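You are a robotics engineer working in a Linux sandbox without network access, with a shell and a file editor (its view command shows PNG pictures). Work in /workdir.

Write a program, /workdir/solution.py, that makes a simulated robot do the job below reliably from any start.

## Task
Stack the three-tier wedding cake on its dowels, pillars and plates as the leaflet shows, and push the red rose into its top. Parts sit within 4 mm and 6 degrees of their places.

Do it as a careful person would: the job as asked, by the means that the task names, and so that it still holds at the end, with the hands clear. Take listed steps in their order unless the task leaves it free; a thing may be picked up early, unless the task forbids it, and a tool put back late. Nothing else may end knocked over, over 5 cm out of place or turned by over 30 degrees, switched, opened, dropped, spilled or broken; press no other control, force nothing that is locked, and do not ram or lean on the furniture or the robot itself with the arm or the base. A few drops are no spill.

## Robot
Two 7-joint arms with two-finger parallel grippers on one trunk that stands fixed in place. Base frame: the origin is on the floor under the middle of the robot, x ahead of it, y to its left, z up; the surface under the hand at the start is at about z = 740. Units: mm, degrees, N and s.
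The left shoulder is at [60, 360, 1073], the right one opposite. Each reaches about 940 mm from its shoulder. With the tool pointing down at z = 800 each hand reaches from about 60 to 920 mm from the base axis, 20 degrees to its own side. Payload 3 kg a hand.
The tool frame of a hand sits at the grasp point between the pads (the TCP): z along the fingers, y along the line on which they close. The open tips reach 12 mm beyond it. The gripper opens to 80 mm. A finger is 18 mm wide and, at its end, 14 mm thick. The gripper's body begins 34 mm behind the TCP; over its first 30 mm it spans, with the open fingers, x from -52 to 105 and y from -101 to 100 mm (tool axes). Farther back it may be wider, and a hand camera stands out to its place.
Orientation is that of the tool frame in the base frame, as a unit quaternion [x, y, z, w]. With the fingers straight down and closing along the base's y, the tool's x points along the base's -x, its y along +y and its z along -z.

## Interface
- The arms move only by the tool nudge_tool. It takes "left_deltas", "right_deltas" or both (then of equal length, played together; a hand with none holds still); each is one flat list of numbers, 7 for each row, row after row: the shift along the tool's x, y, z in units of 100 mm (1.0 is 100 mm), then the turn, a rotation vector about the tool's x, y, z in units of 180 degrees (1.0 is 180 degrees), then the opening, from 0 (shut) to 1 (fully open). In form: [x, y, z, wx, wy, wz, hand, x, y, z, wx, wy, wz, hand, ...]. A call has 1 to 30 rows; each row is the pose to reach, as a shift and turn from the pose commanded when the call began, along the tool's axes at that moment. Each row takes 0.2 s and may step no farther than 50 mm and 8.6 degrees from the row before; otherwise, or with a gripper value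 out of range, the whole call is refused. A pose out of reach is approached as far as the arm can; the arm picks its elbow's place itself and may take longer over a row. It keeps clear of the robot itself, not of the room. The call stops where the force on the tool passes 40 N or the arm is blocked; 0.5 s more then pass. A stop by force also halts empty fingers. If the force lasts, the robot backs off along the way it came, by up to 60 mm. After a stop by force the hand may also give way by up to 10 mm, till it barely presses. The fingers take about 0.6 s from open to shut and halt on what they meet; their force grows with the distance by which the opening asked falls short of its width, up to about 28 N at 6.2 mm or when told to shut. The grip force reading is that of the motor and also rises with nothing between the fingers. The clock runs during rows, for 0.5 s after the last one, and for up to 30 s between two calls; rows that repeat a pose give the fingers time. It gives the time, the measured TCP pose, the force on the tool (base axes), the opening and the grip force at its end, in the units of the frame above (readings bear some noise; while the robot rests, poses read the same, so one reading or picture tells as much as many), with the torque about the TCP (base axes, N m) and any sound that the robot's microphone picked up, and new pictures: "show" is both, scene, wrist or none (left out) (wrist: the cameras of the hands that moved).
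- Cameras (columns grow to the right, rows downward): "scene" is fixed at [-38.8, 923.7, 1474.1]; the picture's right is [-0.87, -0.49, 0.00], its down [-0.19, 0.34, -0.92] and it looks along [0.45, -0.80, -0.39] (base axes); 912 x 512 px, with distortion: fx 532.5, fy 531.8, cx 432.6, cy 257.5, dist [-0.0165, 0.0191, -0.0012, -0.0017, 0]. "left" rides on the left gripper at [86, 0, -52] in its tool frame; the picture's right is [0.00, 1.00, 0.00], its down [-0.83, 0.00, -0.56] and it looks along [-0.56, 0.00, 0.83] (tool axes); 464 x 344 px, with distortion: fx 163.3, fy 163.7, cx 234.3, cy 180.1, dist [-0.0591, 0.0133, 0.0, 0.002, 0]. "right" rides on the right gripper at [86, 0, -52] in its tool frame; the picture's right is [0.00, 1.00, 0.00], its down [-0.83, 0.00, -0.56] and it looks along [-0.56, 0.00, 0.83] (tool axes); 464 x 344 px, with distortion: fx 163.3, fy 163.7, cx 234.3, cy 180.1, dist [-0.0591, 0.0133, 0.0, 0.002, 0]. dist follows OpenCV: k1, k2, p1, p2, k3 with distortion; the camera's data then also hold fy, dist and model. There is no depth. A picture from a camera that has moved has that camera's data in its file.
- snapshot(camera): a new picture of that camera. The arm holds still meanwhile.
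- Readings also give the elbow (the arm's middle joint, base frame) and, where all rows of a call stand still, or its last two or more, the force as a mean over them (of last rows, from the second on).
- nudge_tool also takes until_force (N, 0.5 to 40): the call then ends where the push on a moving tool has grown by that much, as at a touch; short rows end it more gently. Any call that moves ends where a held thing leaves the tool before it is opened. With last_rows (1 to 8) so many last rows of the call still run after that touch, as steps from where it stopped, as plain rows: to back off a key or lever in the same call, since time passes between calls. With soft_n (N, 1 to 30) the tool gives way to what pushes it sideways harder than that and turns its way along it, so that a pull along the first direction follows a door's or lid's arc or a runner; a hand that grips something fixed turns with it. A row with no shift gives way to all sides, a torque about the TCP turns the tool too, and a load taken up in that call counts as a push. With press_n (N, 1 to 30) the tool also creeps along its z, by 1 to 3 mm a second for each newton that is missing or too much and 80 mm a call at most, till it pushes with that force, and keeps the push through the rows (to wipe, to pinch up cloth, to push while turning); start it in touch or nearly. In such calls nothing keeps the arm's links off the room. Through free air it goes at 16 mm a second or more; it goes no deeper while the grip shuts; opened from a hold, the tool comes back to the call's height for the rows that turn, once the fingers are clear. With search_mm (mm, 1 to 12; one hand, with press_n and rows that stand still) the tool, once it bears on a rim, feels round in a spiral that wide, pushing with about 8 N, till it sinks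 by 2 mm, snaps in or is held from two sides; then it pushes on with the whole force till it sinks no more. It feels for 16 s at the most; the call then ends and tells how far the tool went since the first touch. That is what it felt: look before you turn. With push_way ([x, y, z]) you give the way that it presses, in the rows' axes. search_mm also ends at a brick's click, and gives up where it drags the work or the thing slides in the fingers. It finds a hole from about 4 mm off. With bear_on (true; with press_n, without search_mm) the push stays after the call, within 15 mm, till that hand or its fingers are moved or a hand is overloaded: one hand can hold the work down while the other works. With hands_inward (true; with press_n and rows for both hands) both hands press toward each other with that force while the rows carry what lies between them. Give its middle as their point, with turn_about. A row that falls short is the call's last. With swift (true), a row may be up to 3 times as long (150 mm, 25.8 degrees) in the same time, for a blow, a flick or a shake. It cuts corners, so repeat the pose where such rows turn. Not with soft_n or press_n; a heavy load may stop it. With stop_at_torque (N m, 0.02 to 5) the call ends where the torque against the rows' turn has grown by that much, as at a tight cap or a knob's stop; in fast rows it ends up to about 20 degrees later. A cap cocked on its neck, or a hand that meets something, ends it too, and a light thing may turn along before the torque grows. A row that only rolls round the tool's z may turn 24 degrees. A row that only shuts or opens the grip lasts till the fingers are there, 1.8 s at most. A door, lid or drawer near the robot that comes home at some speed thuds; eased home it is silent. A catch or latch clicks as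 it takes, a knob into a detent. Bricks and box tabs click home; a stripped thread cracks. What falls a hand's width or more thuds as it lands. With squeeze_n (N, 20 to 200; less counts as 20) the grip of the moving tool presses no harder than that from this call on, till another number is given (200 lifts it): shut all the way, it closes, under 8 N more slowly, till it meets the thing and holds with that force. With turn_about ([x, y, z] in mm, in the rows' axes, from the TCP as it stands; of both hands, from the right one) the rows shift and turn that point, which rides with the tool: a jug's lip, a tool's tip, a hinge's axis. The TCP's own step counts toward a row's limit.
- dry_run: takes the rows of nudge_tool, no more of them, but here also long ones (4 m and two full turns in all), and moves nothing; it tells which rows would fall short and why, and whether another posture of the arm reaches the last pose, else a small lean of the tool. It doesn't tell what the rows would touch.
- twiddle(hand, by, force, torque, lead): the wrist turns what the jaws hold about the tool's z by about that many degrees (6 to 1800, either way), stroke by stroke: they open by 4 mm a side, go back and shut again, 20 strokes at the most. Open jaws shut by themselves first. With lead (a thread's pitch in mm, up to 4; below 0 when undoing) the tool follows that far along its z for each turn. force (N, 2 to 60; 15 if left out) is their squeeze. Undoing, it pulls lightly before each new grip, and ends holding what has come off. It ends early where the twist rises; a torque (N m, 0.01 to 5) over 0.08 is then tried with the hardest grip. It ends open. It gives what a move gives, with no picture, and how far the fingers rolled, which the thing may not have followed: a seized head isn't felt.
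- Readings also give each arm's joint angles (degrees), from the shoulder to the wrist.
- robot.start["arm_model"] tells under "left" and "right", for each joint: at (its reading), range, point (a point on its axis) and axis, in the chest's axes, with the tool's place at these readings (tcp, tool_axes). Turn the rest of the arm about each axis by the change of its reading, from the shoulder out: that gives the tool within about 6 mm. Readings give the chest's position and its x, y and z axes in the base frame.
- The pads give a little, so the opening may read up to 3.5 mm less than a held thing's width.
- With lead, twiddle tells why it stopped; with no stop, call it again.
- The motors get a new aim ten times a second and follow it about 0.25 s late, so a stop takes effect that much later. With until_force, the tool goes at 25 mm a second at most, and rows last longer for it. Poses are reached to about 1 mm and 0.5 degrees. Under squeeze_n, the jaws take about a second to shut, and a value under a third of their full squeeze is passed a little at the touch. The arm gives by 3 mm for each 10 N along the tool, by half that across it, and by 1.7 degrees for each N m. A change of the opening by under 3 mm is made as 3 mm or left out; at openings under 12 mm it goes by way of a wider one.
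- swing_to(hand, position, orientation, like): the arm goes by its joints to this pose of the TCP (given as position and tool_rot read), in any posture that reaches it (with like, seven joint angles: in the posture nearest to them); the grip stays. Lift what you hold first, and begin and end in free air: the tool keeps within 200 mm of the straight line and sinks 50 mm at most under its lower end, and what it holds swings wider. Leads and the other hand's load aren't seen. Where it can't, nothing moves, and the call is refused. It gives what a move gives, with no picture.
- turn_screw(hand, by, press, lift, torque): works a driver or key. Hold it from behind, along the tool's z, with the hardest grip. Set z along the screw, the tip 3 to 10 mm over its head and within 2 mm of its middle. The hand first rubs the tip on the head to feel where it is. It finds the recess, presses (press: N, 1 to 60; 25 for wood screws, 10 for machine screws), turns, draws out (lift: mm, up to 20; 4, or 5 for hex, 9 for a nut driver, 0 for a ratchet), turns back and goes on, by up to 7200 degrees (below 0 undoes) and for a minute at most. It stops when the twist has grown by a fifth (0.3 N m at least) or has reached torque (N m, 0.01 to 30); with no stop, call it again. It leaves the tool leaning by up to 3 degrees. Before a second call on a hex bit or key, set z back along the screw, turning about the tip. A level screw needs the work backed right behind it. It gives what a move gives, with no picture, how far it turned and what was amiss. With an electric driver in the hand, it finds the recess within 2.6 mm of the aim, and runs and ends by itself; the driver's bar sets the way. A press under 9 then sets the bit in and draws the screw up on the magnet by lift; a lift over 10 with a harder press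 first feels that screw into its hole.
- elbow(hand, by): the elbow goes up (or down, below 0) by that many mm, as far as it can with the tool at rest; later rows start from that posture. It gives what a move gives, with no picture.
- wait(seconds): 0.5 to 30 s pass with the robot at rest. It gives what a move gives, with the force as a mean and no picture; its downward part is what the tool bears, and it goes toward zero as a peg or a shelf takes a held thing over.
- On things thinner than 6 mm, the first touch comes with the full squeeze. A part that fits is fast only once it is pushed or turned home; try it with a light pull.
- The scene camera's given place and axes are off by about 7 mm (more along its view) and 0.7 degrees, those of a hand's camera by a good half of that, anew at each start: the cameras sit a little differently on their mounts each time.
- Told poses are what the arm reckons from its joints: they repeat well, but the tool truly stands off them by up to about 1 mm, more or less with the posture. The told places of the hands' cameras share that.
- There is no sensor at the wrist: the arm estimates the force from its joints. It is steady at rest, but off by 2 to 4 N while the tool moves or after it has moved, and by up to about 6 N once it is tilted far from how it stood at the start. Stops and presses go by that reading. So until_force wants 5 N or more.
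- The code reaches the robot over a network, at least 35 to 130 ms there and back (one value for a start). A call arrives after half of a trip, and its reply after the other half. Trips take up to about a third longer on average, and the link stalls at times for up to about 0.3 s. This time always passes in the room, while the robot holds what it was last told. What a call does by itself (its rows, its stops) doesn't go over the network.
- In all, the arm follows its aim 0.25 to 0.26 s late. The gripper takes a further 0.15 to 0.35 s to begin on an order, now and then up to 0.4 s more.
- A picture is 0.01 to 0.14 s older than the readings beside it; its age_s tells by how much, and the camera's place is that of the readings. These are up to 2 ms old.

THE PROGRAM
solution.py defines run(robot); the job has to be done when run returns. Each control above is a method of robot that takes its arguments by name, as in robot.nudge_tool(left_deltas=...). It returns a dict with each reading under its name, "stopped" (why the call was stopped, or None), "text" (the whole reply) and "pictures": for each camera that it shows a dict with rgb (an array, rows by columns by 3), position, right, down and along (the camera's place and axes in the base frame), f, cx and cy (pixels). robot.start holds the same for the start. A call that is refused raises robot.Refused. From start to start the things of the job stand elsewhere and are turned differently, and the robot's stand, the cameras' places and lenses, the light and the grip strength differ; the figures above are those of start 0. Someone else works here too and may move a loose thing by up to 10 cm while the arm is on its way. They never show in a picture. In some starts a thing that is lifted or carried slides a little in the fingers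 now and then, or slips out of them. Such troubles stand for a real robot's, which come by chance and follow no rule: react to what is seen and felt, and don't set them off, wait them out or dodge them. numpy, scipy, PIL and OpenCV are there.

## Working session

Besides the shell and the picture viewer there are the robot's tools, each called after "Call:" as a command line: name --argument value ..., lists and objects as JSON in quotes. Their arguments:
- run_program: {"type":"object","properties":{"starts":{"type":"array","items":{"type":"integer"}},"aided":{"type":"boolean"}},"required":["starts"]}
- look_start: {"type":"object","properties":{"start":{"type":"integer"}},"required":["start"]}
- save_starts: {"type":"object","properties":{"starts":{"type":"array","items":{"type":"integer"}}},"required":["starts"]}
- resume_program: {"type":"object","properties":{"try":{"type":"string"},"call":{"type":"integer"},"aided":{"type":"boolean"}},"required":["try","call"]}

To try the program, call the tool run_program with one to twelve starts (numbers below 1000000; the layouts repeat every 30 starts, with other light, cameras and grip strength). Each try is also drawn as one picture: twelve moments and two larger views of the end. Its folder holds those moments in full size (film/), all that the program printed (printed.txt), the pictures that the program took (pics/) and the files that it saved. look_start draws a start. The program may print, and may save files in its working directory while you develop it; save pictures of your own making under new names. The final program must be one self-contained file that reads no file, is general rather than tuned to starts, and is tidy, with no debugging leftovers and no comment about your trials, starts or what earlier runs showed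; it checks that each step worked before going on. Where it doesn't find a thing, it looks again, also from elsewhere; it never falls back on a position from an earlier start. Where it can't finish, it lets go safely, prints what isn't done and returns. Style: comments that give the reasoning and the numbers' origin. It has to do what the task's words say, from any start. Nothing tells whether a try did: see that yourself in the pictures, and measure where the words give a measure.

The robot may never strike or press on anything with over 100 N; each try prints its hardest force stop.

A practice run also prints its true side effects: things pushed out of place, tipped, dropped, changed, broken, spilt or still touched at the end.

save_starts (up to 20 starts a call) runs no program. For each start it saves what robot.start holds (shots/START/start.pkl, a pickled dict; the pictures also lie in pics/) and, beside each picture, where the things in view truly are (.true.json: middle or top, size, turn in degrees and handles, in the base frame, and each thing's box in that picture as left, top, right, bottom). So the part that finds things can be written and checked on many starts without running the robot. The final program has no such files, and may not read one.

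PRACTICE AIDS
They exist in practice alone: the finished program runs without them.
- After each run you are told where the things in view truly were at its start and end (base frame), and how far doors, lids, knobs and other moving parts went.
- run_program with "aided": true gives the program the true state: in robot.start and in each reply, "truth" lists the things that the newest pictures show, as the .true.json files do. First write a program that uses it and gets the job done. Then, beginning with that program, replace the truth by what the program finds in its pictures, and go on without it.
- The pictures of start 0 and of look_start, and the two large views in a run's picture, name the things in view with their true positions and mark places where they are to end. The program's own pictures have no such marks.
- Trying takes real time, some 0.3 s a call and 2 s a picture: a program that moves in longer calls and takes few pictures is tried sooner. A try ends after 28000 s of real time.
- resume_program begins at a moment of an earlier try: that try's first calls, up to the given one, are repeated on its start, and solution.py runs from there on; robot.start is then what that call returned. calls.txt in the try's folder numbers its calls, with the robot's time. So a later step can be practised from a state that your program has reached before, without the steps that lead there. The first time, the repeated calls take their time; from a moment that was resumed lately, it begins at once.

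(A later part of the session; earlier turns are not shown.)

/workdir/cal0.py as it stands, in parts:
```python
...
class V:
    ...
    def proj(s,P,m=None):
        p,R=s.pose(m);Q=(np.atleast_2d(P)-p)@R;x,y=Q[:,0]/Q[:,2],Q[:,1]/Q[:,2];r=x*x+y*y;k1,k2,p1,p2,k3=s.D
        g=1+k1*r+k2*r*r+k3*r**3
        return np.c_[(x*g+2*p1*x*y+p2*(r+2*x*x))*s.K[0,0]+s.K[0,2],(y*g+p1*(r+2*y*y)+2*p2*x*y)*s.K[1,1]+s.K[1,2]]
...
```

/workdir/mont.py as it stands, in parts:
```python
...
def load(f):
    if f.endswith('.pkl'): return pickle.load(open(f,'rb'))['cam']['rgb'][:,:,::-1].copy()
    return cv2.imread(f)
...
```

```bash
cd /workdir; cat meas.py mont.py chk.py reach.py; ls runs; ls runs/010*; cat shots/0/pics/*scene*.true.json | head -c 5000
```

```text
from cal0 import *
from scipy.ndimage import map_coordinates
D='runs/004_start3/'
VS={f.split('/')[-1][:-4]:V(f) for f in glob.glob(D+'*.pkl')}
ml,_=calib([VS[k] for k in VS if k[0]=='l'],verbose=False);mr,_=calib([VS[k] for k in VS if k[0]=='r'],verbose=False)
for k,v in VS.items(): v.m=ml if k[0] in'lm' else mr
def circ(c,n=90): t=np.linspace(0,2*np.pi,n,endpoint=False);return np.c_[c[0]+c[3]*np.cos(t),c[1]+c[3]*np.sin(t),np.full(n,c[2])]
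def fitc(names,c,sign=1,w=3,fixz=False):
    c=np.array(c,float)
    for it in range(3):
        E=[]
        for k in names:
            v=VS[k];g=cv2.GaussianBlur(((v.rgb.astype(np.float32)/255)**2.2).mean(2)*255,(0,0),.7)
            u=v.proj(circ(c));t=np.roll(u,1,0)-np.roll(u,-1,0);n=np.c_[t[:,1],-t[:,0]];n/=np.linalg.norm(n,axis=1)[:,None];n*=np.sign((n*(u-u.mean(0))).sum())
            s=np.arange(-w,w+.01,.1);P=u[:,None]+s[None,:,None]*n[:,None];I=map_coordinates(g,[P[...,1],P[...,0]],order=3)
            G=-sign*np.gradient(I,axis=1)*10;j=G.argmax(1);ok=(j>0)&(j<len(s)-1)&(G.max(1)>3)
            if ok.any(): E.append((v,P[np.arange(len(j)),j][ok]))
        def f(x):
            return np.r_[np.concatenate([np.linalg.norm(v.atz(u,x[2])[:,:2]-x[:2],axis=1)-x[3] for v,u in E]),(x[2]-c[2])*(100 if fixz else .01)]
        r=least_squares(f,c,loss='cauchy',f_scale=.5);c=r.x
    print(names,c,'mad',np.median(abs(r.fun)).round(2),len(r.fun));return c
def ortho(k,c,ax,w,h,s=10):
    """picture resampled on the vertical plane through c, across the view"""
    v=VS[k] if isinstance(k,str) else k;c=np.array(c,float);p,_=v.pose();d=c-p;d[2]=0;d/=np.linalg.norm(d);e=np.array([d[1],-d[0],0])
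    X,Z=np.meshgrid(np.arange(-w,w,1/s),np.arange(h,-h,-1/s));P=c+X.reshape(-1,1)*e+Z.reshape(-1,1)*[0,0,1]
    u=v.proj(P).reshape(*X.shape,2).astype(np.float32);im=cv2.remap(v.rgb[:,:,::-1],u[...,0],u[...,1],cv2.INTER_CUBIC)
    im=(255*(im/255.)**.6).astype(np.uint8)
    for z in range(int(np.ceil((c[2]-h)/5))*5,int(c[2]+h),5):
        y=int((c[2]+h-z)*s);cv2.line(im,(0,y),(25,y),(0,255,255));
        if z%10==0: cv2.putText(im,str(z),(27,y+4),0,.45,(0,0,255))
        for x in range(-int(w//10)*10,int(w),10): cv2.circle(im,(int((x+w)*s),y),1,(0,255,0),-1)
    print(k,'cam',p,'e',e);return im
if __name__=='__main__':
    for k in sorted(VS):
        v=VS[k];sd='left' if k[0] in 'lm' else 'right';R=Rot.from_quat(v.o[sd+'_tool_rot']).as_matrix();print(k,v.p0-v.o[sd+'_position']-R@[86,0,-51.3],np.degrees(Rot.from_matrix(v.R0@(R@np.array([[0,-.8269,-.5623],[1,0,0],[0,-.5623,.8269]])).T).as_rotvec()),v.o[sd+'_position'])
    fitc(['r3','r4','r5','r6'],[829,-255,767,81])
    fitc(['l7','l8','l2','l5'],[870,354,764,54],w=6)
    fitc(['l7','l8'],[870,219,797,32],w=5)
    fitc(['l6','l1','l0'],[795,49,838,90])
    fitc(['l5','l3','l2'],[700,319,840,62])
    fitc(['r6','r7','r0'],[696,-301,810,13],w=2);fitc(['r6','r7','r0'],[696,-301,810,6.5],-1,w=2)
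    fitc(['l0','l1','l3'],[630,109,795,10.5],w=2);fitc(['l0','l1','l3'],[630,109,795,5],-1,w=2)
    fitc(['l6','l1','l0','l7'],[758.7,85.8,841.2,6],-1,w=2,fixz=True)
    fitc(['l5','l3','l4'],[734.8,319,843.2,5],-1,w=2,fixz=True)
    a=ortho('m0',[870,354,770],0,75,22);b=ortho('m2',[700,319,775],0,100,25,7.5);c=ortho('s0',[829,-255,770],0,100,22,7.5);d=ortho('s1',[630,-320,790],0,37.5,30,10);e=ortho('m0',[870,219,785],0,37.5,30,10)
    cv2.imwrite('v/a.png',cv2.resize(np.vstack([a,b,c,np.hstack([d,e])]),None,fx=.8,fy=.8,interpolation=cv2.INTER_AREA))
import sys,cv2,pickle,numpy as np
def load(f):
    if f.endswith('.pkl'): return pickle.load(open(f,'rb'))['cam']['rgb'][:,:,::-1].copy()
    return cv2.imread(f)
def mont(files,out,k=2,cols=2,flip=True,gam=.75):
    ims=[]
    for f in files:
        f,*crop=f.split(':')
        im=load(f)
        if flip and im.shape[1]==464: im=im[::-1,::-1]
        if crop:
            x,y,w=map(int,crop[0].split(','));im=im[y:y+int(w*344/464),x:x+w]
        im=cv2.resize(im,(int(464*k),int(344*k)),interpolation=cv2.INTER_CUBIC)
        im=(255*(im/255.)**gam).astype(np.uint8)
        cv2.putText(im,f.split('/')[-1],(5,20),0,.6,(0,255,255),2);ims.append(im)
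    while len(ims)%cols: ims.append(ims[0]*0)
    cv2.imwrite(out,np.vstack([np.hstack(ims[i:i+cols]) for i in range(0,len(ims),cols)]))
if __name__=='__main__':
    mont(sys.argv[4:],sys.argv[1],float(sys.argv[2]),int(sys.argv[3]))
from lib0 import *
st=pickle.load(open('/workdir/shots/0/start.pkl','rb'))
K={s:Kin(st,s) for s in('left','right')}
def chk(side,p,R,cam=False,q7=None):
    p=np.array(p,float)
    if cam:p=p-R@[86,0,-52.]
    best=None
    for q7 in ([0,-170] if q7 is None else [q7]):
        q,e,d=K[side].ik(p,R,[0,30,0,90,0,50,q7])
        if best is None or e<best[1]-.5:best=(q,e,d)
    print(side,p.round(),best[0].round(),'err %.1f reach %.0f'%best[1:])
from lib0 import *
S={'left':np.array([60,360,1073.]),'right':np.array([60,-360,1073.])}
def wd(side,p,R):
    z=R[:,2];v=np.array(p)-207*z-S[side];a=v@z;return np.hypot(a,np.linalg.norm(v-a*z)-88)
for name,c in(('pick',[700,320,778]),('mid',[700,320,930]),('place',[795,50,935])):
    print(name)
    for psi in(45,55,65,75,85,95):
        e=np.array([np.cos(np.radians(psi)),np.sin(np.radians(psi)),0])
        print(psi,'L',[round(wd('left',c+77*e,tool(psi+180,t))) for t in(0,10,20,30,40)],'R',[round(wd('right',c-77*e,tool(psi,t))) for t in(10,20,30,40,50)])
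003_start0
004_start3
005_start3
006_start3
007_start3
008_start3
009_start3
010_start3
calls.txt
film
film.png
pics
printed.txt
solution.py
{"time_s": 0.0, "things": [{"name": "bottom cake tier", "centre": [795.0, 50.0, 796.0], "size": [230.0, 230.0, 92.0], "yaw": -90.0, "tilt": 0, "foot_top_z": [750.0, 842.0], "box": [272, 288, 365, 361]}, {"name": "long cake dowel", "centre": [630.0, -115.0, 814.0], "size": [12.0, 12.0, 120.0], "yaw": -90.0, "tilt": 0, "foot_top_z": [754.0, 874.0], "box": [405, 281, 410, 315]}, {"name": "long cake pillar", "centre": [697.0, -115.0, 780.0], "size": [26.0, 26.0, 60.0], "yaw": -90.0, "tilt": 0, "foot_top_z": [750.0, 810.0], "box": [381, 294, 393, 319]}, {"name": "long cake dowel", "centre": [630.0, -163.0, 814.0], "size": [12.0, 12.0, 120.0], "yaw": -90.0, "tilt": 0, "foot_top_z": [754.0, 874.0], "box": [416, 273, 420, 308]}, {"name": "long cake pillar", "centre": [697.0, -177.0, 780.0], "size": [26.0, 26.0, 60.0], "yaw": -90.0, "tilt": 0, "foot_top_z": [750.0, 810.0], "box": [394, 286, 405, 309]}, {"name": "long cake dowel", "centre": [630.0, -211.0, 814.0], "size": [12.0, 12.0, 120.0], "yaw": -90.0, "tilt": 0, "foot_top_z": [754.0, 874.0], "box": [424, 267, 429, 300]}, {"name": "long cake pillar", "centre": [697.0, -239.0, 780.0], "size": [26.0, 26.0, 60.0], "yaw": -90.0, "tilt": 0, "foot_top_z": [750.0, 810.0], "box": [406, 277, 416, 300]}, {"name": "long cake dowel", "centre": [630.0, -259.0, 814.0], "size": [12.0, 12.0, 120.0], "yaw": -90.0, "tilt": 0, "foot_top_z": [754.0, 874.0], "box": [433, 261, 438, 293]}, {"name": "long cake pillar", "centre": [697.0, -301.0, 780.0], "size": [26.0, 26.0, 60.0], "yaw": -90.0, "tilt": 0, "foot_top_z": [750.0, 810.0], "box": [418, 269, 425, 292]}, {"name": "large separator plate", "centre": [830.0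, -255.0, 765.0], "size": [164.0, 164.0, 30.0], "yaw": -90.0, "tilt": 0, "foot_top_z": [750.0, 780.0], "box": [350, 269, 404, 295]}, {"name": "middle cake tier", "centre": [700.0, 320.0, 808.0], "size": [153.0, 153.0, 72.0], "yaw": -90.0, "tilt": 0, "foot_top_z": [772.0, 844.0], "box": [227, 353, 306, 424]}, {"name": "short cake dowel", "centre": [780.0, -115.0, 797.0], "size": [9.0, 9.0, 86.0], "yaw": -90.0, "tilt": 0, "foot_top_z": [754.0, 840.0], "box": [360, 280, 364, 302]}, {"name": "short cake pillar", "centre": [630.0, 110.0, 772.0], "size": [21.0, 21.0, 45.0], "yaw": -90.0, "tilt": 0, "foot_top_z": [750.0, 795.0], "box": [351, 346, 363, 368]}, {"name": "short cake dowel", "centre": [830.0, -115.0, 797.0], "size": [9.0, 9.0, 86.0], "yaw": -90.0, "tilt": 0, "foot_top_z": [754.0, 840.0], "box": [345, 276, 350, 296]}, {"name": "short cake pillar", "centre": [630.0, 50.0, 772.0], "size": [21.0, 21.0, 45.0], "yaw": -90.0, "tilt": 0, "foot_top_z": [750.0, 795.0], "box": [367, 334, 377, 355]}, {"name": "short cake dowel", "centre": [880.0, -115.0, 797.0], "size": [9.0, 9.0, 86.0], "yaw": -90.0, "tilt": 0, "foot_top_z": [754.0, 840.0], "box": [331, 272, 335, 289]}]}
```

View /workdir/start0/pics/000_scene.png

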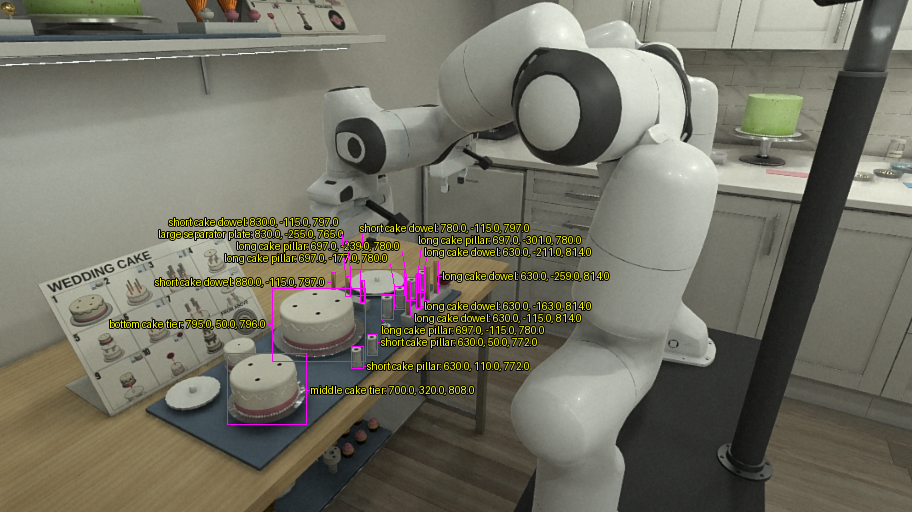

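```bash
cd /workdir; cat ex1.py; cat runs/010_start3/printed.txt; python3 mont.py v/a.png 1.5 3 runs/004_start3/l0.pkl runs/004_start3/l6.pkl runs/004_start3/l7.pkl runs/004_start3/r0.pkl runs/004_start3/r5.pkl runs/004_start3/r7.pkl
```

```text
def run(robot):
    A=Arm(robot,'right')
    A.move([630,-115,930],tool(12,30),open=.35,free=True);A.snap('d0')
    A.move([629.5,-115,862],tool(12,30),step=20);A.snap('d1');A.move(open=0,hold=4);A.snap('d2')
    A.by([0,0,40],step=10);A.by([0,0,60],free=True);A.snap('d3')
    h=np.array([830.7,13.2,842]);R=tool(25,30)
    A.move(h+[0,0,108+15],R,free=True);A.move(h+[0,0,108+5],R,free=True);A.snap('d4')
    for dx,dy in((3,0),(2,0),(0,2),(0,-2),(-2,0),(0,0)):
        A.move(h+[dx,dy,108+4],R,free=True);A.snap(f'e{dx}{dy}');A.move(h+[dx,dy,108-10],R,step=2,until_force=6);A.snap(f'f{dx}{dy}')
        if (dx,dy)!=(0,0):A.by([0,0,14])
    for k in range(5):
        o=A.by([0,0,-18],step=4,until_force=12)
        if o['stopped']:break
    A.snap('d5');A.move(open=.35,hold=3);o=A.by([0,0,60],show='wrist',free=True);truth(o,'long cake dowel');A.snap('d6')
    A.move([697,-115,930],tool(12,30),open=.55,free=True);A.snap('p0');A.move([696.5,-115,795],tool(12,30),step=20);A.snap('p1');A.move(open=0,hold=4);A.snap('p2');A.by([0,0,140],free=True)
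    A.move(h+[0,0,45+50],R,free=True);A.snap('p3');A.move(h+[0,0,45+42],R,free=True);A.snap('p4')
    for k in range(5):
        o=A.by([0,0,-12],step=3,until_force=8)
        if o['stopped']:break
    A.snap('p5');A.move(open=.55,hold=3);o=A.by([0,0,60],show='wrist',free=True);truth(o,'long cake pillar');A.snap('p6')
    A.move([800,-255,950],tool(8,25),open=.4,free=True);A.move([829.3,-255,830],tool(8,25),free=True);A.snap('q0');A.move([829.3,-255,770],tool(8,25),step=4,until_force=6);A.by([0,0,1.5]);A.snap('q1');A.move(open=0,hold=4);A.by([0,0,10],step=5);A.snap('q2');o=A.by([0,0,100],show='wrist');truth(o,'plate');A.snap('q3')
    L=Arm(robot,'left');A.move([700,-100,990],tool(25,25),free=True);L.move([600,100,1000],tool(-50,30),free=True);L.look([600,100,935],tool(-63,40),'q4');L.look([600,100,960],tool(-63,35),'q5');L.snap('q6','scene');truth(robot.snapshot(camera='scene'),'plate')
0.6, 0.3, 0.1]
right_mean force: [-0.63, 0.06, 0.07]
right_moment: [0.15, -0.09, -0.06]
right_finger_gap: 43.7
right_grasp_force: 0.1
right_joint angles: [14.8, 50.9, 17.1, 64.6, -19.6, 36.8, 10.1]
right_elbow: [339.0, -260.9, 1211.0]
right joints allow a turn about the tool's z of: [130.0, -230.0]
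chest position: [-0.0, -0.1, 1073.0]
chest axes: [[1.0, 0.0, 0.0], [0.0, 1.0, 0.0], [0.0, 0.0, 1.0]]
```

View /workdir/v/a.png

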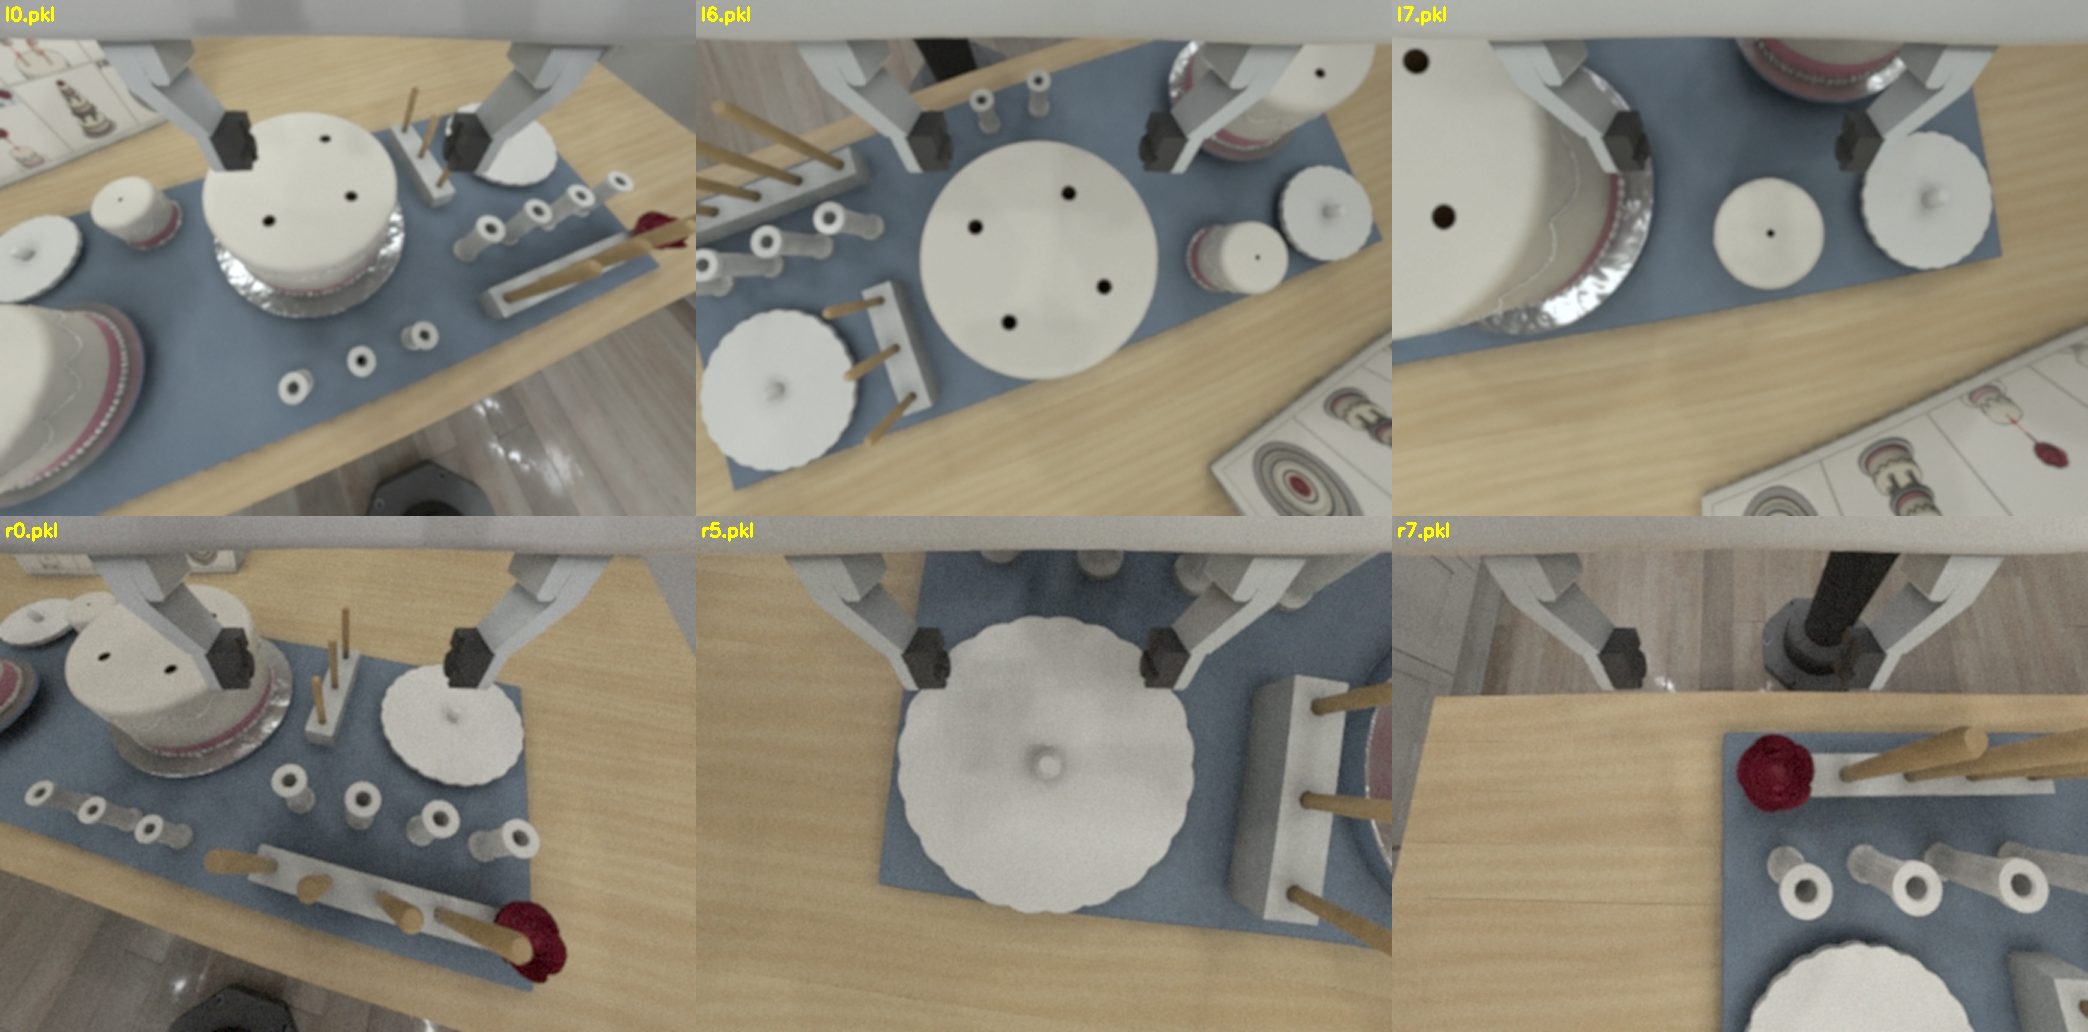

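```bash
cd /workdir; python3 - <<'E'
import json,glob,collections,pickle,numpy as np
S=collections.defaultdict(set)
for f in glob.glob('shots/*/pics/*.true.json'):
    for t in json.load(open(f))['things']:
        S[t['name']].add((tuple(t['centre']),t['yaw'],tuple(t['size'])))
for k,v in S.items(): print(k,sorted(v))
for i in range(0,30,3):
    s=pickle.load(open(f'shots/{i}/start.pkl','rb'));print(i,s['left_position'],s['right_position'],s['chest position'],s['chest axes'][0])
E
ls v pics; cat runs/008_start3/solution.py | tail -30
```

```text
bottom cake tier [((795.0, 50.0, 796.0), -90.0, (230.0, 230.0, 92.0))]
long cake dowel [((630.0, -259.0, 814.0), -90.0, (12.0, 12.0, 120.0)), ((630.0, -211.0, 814.0), -90.0, (12.0, 12.0, 120.0)), ((630.0, -163.0, 814.0), -90.0, (12.0, 12.0, 120.0)), ((630.0, -115.0, 814.0), -90.0, (12.0, 12.0, 120.0))]
long cake pillar [((697.0, -301.0, 780.0), -90.0, (26.0, 26.0, 60.0)), ((697.0, -239.0, 780.0), -90.0, (26.0, 26.0, 60.0)), ((697.0, -177.0, 780.0), -90.0, (26.0, 26.0, 60.0)), ((697.0, -115.0, 780.0), -90.0, (26.0, 26.0, 60.0))]
large separator plate [((830.0, -255.0, 765.0), -90.0, (164.0, 164.0, 30.0))]
middle cake tier [((700.0, 320.0, 808.0), -90.0, (153.0, 153.0, 72.0))]
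short cake dowel [((780.0, -115.0, 797.0), -90.0, (9.0, 9.0, 86.0)), ((830.0, -115.0, 797.0), -90.0, (9.0, 9.0, 86.0)), ((880.0, -115.0, 797.0), -90.0, (9.0, 9.0, 86.0))]
short cake pillar [((630.0, 50.0, 772.0), -90.0, (21.0, 21.0, 45.0)), ((630.0, 110.0, 772.0), -90.0, (21.0, 21.0, 45.0))]
0 [533.6, 203.9, 1097.5] [611.8, -328.1, 1083.1] [-0.0, -0.0, 1073.0] [1.0, -0.0004, 0.0]
3 [566.7, 226.5, 1061.3] [503.6, -309.8, 1097.7] [-0.0, -0.1, 1073.0] [1.0, -0.0004, 0.0]
6 [526.6, 177.7, 1115.7] [453.5, -257.5, 1049.4] [0.1, -0.1, 1073.0] [1.0, 0.0, 0.0]
9 [528.6, 242.7, 1063.6] [521.8, -276.0, 1049.4] [0.1, -0.1, 1072.9] [1.0, 0.0, 0.0]
12 [572.4, 214.1, 1069.4] [487.4, -232.0, 1111.8] [0.1, -0.0, 1073.0] [1.0, -0.0004, 0.0]
15 [520.4, 234.4, 1130.6] [537.8, -263.5, 1030.8] [-0.2, 0.1, 1072.9] [1.0, -0.0004, 0.0]
18 [487.9, 219.6, 1097.1] [491.7, -261.3, 1047.5] [-0.0, -0.0, 1073.1] [1.0, -0.0004, 0.0]
21 [580.0, 243.1, 1082.5] [593.3, -228.6, 1053.9] [-0.1, 0.0, 1073.1] [1.0, -0.0004, 0.0]
24 [491.3, 178.1, 1064.4] [586.3, -305.8, 1103.3] [-0.1, 0.1, 1073.0] [1.0, -0.0004, 0.0]
27 [667.4, 175.9, 1031.8] [571.1, -260.1, 1126.9] [-0.0, -0.2, 1073.1] [1.0, -0.0004, 0.0]
pics:

v:
a.png
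def run(robot): print(robot.start['text'][-400:])
```

```bash
cd /workdir; sed -n 40,50p runs/007_start3/calls.txt | cut -c1-200; grep -n "^r t\|   T" runs/007_start3/printed.txt | cut -c1-210 | sed -n 24,50p
```

```text
40 40.4 s nudge_tool
41 40.5 s snapshot
42 42.5 s nudge_tool
43 44.4 s nudge_tool
44 46.4 s nudge_tool
45 48.4 s nudge_tool
46 49.9 s nudge_tool
47 49.9 s snapshot
48 51.7 s nudge_tool
49 53.1 s nudge_tool
50 53.2 s snapshot
24:r t 40.4 to [830.7  13.2 940. ] err [ 0.7 -0.2 -0.3] a 0.4 F [1.04 0.38 0.08] M [0.16 0.05 0.09] gap 10.9 42.0 q [ 15  55  16  66 -22  32  12] 
25:r t 42.5 to [830.7  13.2 922. ] err [0.9 0.2 0.1] a 0.4 F [-0.99 -0.18  0.35] M [ 0.15 -0.19  0.1 ] gap 10.9 42.5 q [ 15  56  16  66 -22  30  12] 
26:r t 44.4 to [830.7  13.2 904. ] err [0.9 0.4 0.2] a 0.4 F [ 0.12 -0.65  0.89] M [0.14 0.08 0.1 ] gap 10.9 42.4 q [ 16  58  15  65 -22  29  12] 
27:r t 46.4 to [830.7  13.2 886. ] err [0.8 0.2 0.1] a 0.3 F [-0.07 -2.25  1.37] M [ 0.17 -0.09  0.24] gap 10.9 42.1 q [ 16  60  15  64 -22  28  13] 
28:r t 48.4 to [830.7  13.2 868. ] err [0.9 0.4 5.6] a 0.3 F [-1.81 -2.99  8.73] M [ 0.21 -0.05  0.05] gap 10.9 42.1 q [ 16  61  14  64 -22  27  13] 
29:r t 49.9 to [830.7  13.2 850. ] err [ 1.2  0.5 22.6] a 0.7 F [ 0.3 -2.2  2.7] M [ 0.53 -0.06  0.  ] gap 10.9 41.6 q [ 16  61  14  64 -22  26  13] STOP stopped in row 4 (right hand): the force on the tool cha
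30:r t 51.7 to [831.9  13.7 872.6] err [-0.8 -0.2 -1. ] a 0.5 F [-0.73 -0.45  0.76] M [ 0.43  0.03 -0.27] gap 28.0 0.1 q [ 16  61  14  64 -22  26  13] 
31:r t 53.1 to [831.9  13.7 932.6] err [-0.2 -0.4 -0.9] a 0.5 F [-0.16 -0.51  0.34] M [ 0.33 -0.03  0.  ] gap 28.0 0.1 q [ 16  56  15  66 -21  31  12] 
32:   T long cake dowel [831.0, 13.0, 825.0] -79.0 0 [765.0, 885.0]
33:   T long cake dowel [630.0, -163.0, 814.0] -90.0 0 [754.0, 874.0]
34:   T long cake dowel [630.0, -211.0, 814.0] -90.0 0 [754.0, 874.0]
35:   T long cake dowel [630.0, -259.0, 814.0] -90.0 0 [754.0, 874.0]
36:r t 55.1 to [ 697. -115.  930.] err [ 0.2 -0.1  0.2] a 0.4 F [-1.26 -1.32 -0.49] M [0.11 0.07 0.14] gap 44.0 0.1 q [ 16  25   3 117 -27   9  32] 
37:r t 57.6 to [ 696.5 -115.   795. ] err [0.1 1.  7.2] a 1.6 F [ 0.    1.04 13.17] M [-0.57  0.75 -0.03] gap 44.0 0.0 q [ 25  42  -8 112 -30  -2  38] 
38:r t 59.8 to [ 696.5 -115.   795. ] err [-0.3  0.8  7.3] a 1.5 F [ 0.4  -0.01 13.83] M [-0.6   0.9  -0.01] gap 24.9 42.0 q [ 25  42  -8 112 -30  -2  38] 
39:r t 61.7 to [ 696.5 -115.   935. ] err [ 0.2 -0.2 -0.1] a 0.2 F [-0.05 -1.41  0.67] M [ 0.49  0.07 -0.02] gap 24.9 41.5 q [ 15  24   4 117 -28  10  33] 
40:r t 63.7 to [830.7  13.2 937. ] err [0.2 0.6 1.7] a 0.2 F [-0.77 -2.16  3.91] M [ 0.16  0.06 -0.02] gap 24.9 42.2 q [ 15  55  16  66 -21  32  12] 
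41:r t 64.9 to [830.7  13.2 929. ] err [ 0.4 -0.1  7.5] a 0.6 F [ 0.86 -1.53 12.1 ] M [0.44 0.15 0.13] gap 24.9 42.2 q [ 15  55  16  66 -22  30  12] 
42:r t 66.4 to [830.9  13.2 920. ] err [ 0.44 -0.16 16.4 ] a 0.4 F [ 0.7 -0.2  3. ] M [ 0.12  0.11 -0.08] gap 24.9 41.9 q [ 15  55  16  66 -21  30  12] STOP stopped in row 4 (right hand): the force on the tool 
43:r t 68.2 to [831.3  13.  936.4] err [-0.6  0.  -0.9] a 0.5 F [ 0.83 -1.13  1.93] M [0.21 0.16 0.03] gap 43.7 0.1 q [ 15  55  16  66 -21  31  11] 
44:r t 69.6 to [831.3  13.  996.4] err [ 0.   0.2 -1.2] a 0.5 F [-0.63  0.06  0.07] M [ 0.15 -0.09 -0.06] gap 43.7 0.0 q [ 15  51  17  65 -20  37  10] 
45:   T long cake pillar [822.0, 8.0, 905.0] -74.0 19 [872.0, 938.0]
46:   T long cake pillar [697.0, -177.0, 780.0] -90.0 0 [750.0, 810.0]
47:   T long cake pillar [697.0, -239.0, 780.0] -90.0 0 [750.0, 810.0]
48:   T long cake pillar [697.0, -301.0, 780.0] -90.0 0 [750.0, 810.0]
49:r t 72.1 to [ 800. -255.  950.] err [-0.6 -0.1  1.6] a 0.3 F [-1.01 -1.14  0.95] M [0.26 0.02 0.18] gap 31.9 0.0 q [ -3  33  12  99 -15  24  10] 
50:r t 73.9 to [ 829.3 -255.   830. ] err [-0.5 -1.   0.7] a 0.3 F [ 0.27 -1.57 -0.24] M [0.3  0.11 0.12] gap 31.9 0.0 q [  0  50   8  89 -17  17  10] 
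```

Call:
resume_program --try "007_start3" --call 45

```text
start 3: the program ran to its end; ended at 48 s after 0 calls; force stops 0; side effects: long dowel is still touched; picture: runs/011_start3/film.png
truly, at the start (base frame, mm): bottom cake tier middle [795.0, 50.0, 796.0], turned -90.0 degrees; long cake dowel middle [630.0, -115.0, 814.0], turned -90.0 degrees; long cake pillar middle [697.0, -115.0, 780.0], turned -90.0 degrees; long cake dowel middle [630.0, -163.0, 814.0], turned -90.0 degrees; long cake pillar middle [697.0, -177.0, 780.0], turned -90.0 degrees; long cake dowel middle [630.0, -211.0, 814.0], turned -90.0 degrees; long cake pillar middle [697.0, -239.0, 780.0], turned -90.0 degrees; long cake dowel middle [630.0, -259.0, 814.0], turned -90.0 degrees; long cake pillar middle [697.0, -301.0, 780.0], turned -90.0 degrees; large separator plate middle [830.0, -255.0, 765.0], turned -90.0 degrees; middle cake tier middle [700.0, 320.0, 808.0], turned -90.0 degrees; short cake dowel middle [780.0, -115.0, 797.0], turned -90.0 degrees; short cake pillar middle [630.0, 110.0, 772.0], turned -90.0 degrees; short cake dowel middle [830.0, -115.0, 797.0], turned -90.0 degrees; short cake pillar middle [630.0, 50.0, 772.0], turned -90.0 degrees; short cake dowel middle [880.0, -115.0, 797.0], turned -90.0 degrees
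truly, at the end (base frame, mm): bottom cake tier middle [795.0, 50.0, 795.0], turned -90.0 degrees; long cake dowel middle [831.0, 13.0, 825.0], turned -79.0 degrees; long cake pillar middle [697.0, -115.0, 780.0], turned -90.0 degrees; long cake dowel middle [630.0, -163.0, 814.0], turned -90.0 degrees; long cake pillar middle [697.0, -177.0, 780.0], turned -90.0 degrees; long cake dowel middle [630.0, -211.0, 814.0], turned -90.0 degrees; long cake pillar middle [697.0, -239.0, 780.0], turned -90.0 degrees; long cake dowel middle [630.0, -259.0, 814.0], turned -90.0 degrees; long cake pillar middle [697.0, -301.0, 780.0], turned -90.0 degrees; large separator plate middle [830.0, -255.0, 765.0], turned -90.0 degrees; middle cake tier middle [700.0, 320.0, 808.0], turned -90.0 degrees; short cake dowel middle [780.0, -115.0, 797.0], turned -90.0 degrees; short cake pillar middle [630.0, 110.0, 772.0], turned -90.0 degrees; short cake dowel middle [830.0, -115.0, 797.0], turned -90.0 degrees; short cake pillar middle [630.0, 50.0, 772.0], turned -90.0 degrees; short cake dowel middle [880.0, -115.0, 797.0], turned -90.0 degrees
, 8.4]
right_mean force: [-1.81, -2.99, 8.73]
right_moment: [0.21, -0.05, 0.05]
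right_finger_gap: 10.9
right_grasp_force: 42.3
right_joint angles: [16.4, 61.2, 14.1, 64.1, -22.4, 26.6, 12.8]
right_elbow: [357.0, -251.9, 1155.0]
right joints allow a turn about the tool's z of: [130.0, -230.0]
chest position: [-0.2, -0.1, 1073.0]
chest axes: [[1.0, 0.0, 0.0002], [0.0, 1.0, 0.0], [-0.0002, 0.0, 1.0]]
```

```bash
cd /workdir; cat > tmp.py <<'E'
from cal0 import *
import meas
ims=[]
for f in ('runs/004_start3/r5.pkl','runs/007_start3/d0.pkl','runs/007_start3/p3.pkl'):
    v=V(f);v.m=meas.mr;R=Rot.from_quat(v.o['right_tool_rot']).as_matrix();p=np.array(v.o['right_position']);s=4
    Y,Zz=np.meshgrid(np.arange(-110,110,1/s),np.arange(-45,25,1/s));P=p+np.c_[np.full(Y.size,9.),Y.ravel(),Zz.ravel()]@R.T
    u=v.proj(P).reshape(*Y.shape,2).astype(np.float32);im=cv2.remap(v.rgb[:,:,::-1],u[...,0],u[...,1],cv2.INTER_CUBIC)
    for y in range(-100,101,10):
        for z in range(-40,21,10): cv2.circle(im,((y+110)*s,(z+45)*s),3 if y==0 or z==0 else 1,(0,0,255),-1)
    ims.append(im)
cv2.imwrite('v/a.png',np.vstack(ims))
E
python3 tmp.py; python3 mont.py v/b.png 2 2 runs/007_start3/q4.pkl runs/007_start3/q5.pkl runs/007_start3/e00.pkl runs/007_start3/p3.pkl
```

```text
Traceback (most recent call last):
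  File "/workdir/tmp.py", line 5, in <module>
    v=V(f);v.m=meas.mr;R=Rot.from_quat(v.o['right_tool_rot']).as_matrix();p=np.array(v.o['right_position']);s=4
                                       ~~~^^^^^^^^^^^^^^^^^^
KeyError: 'right_tool_rot'
```

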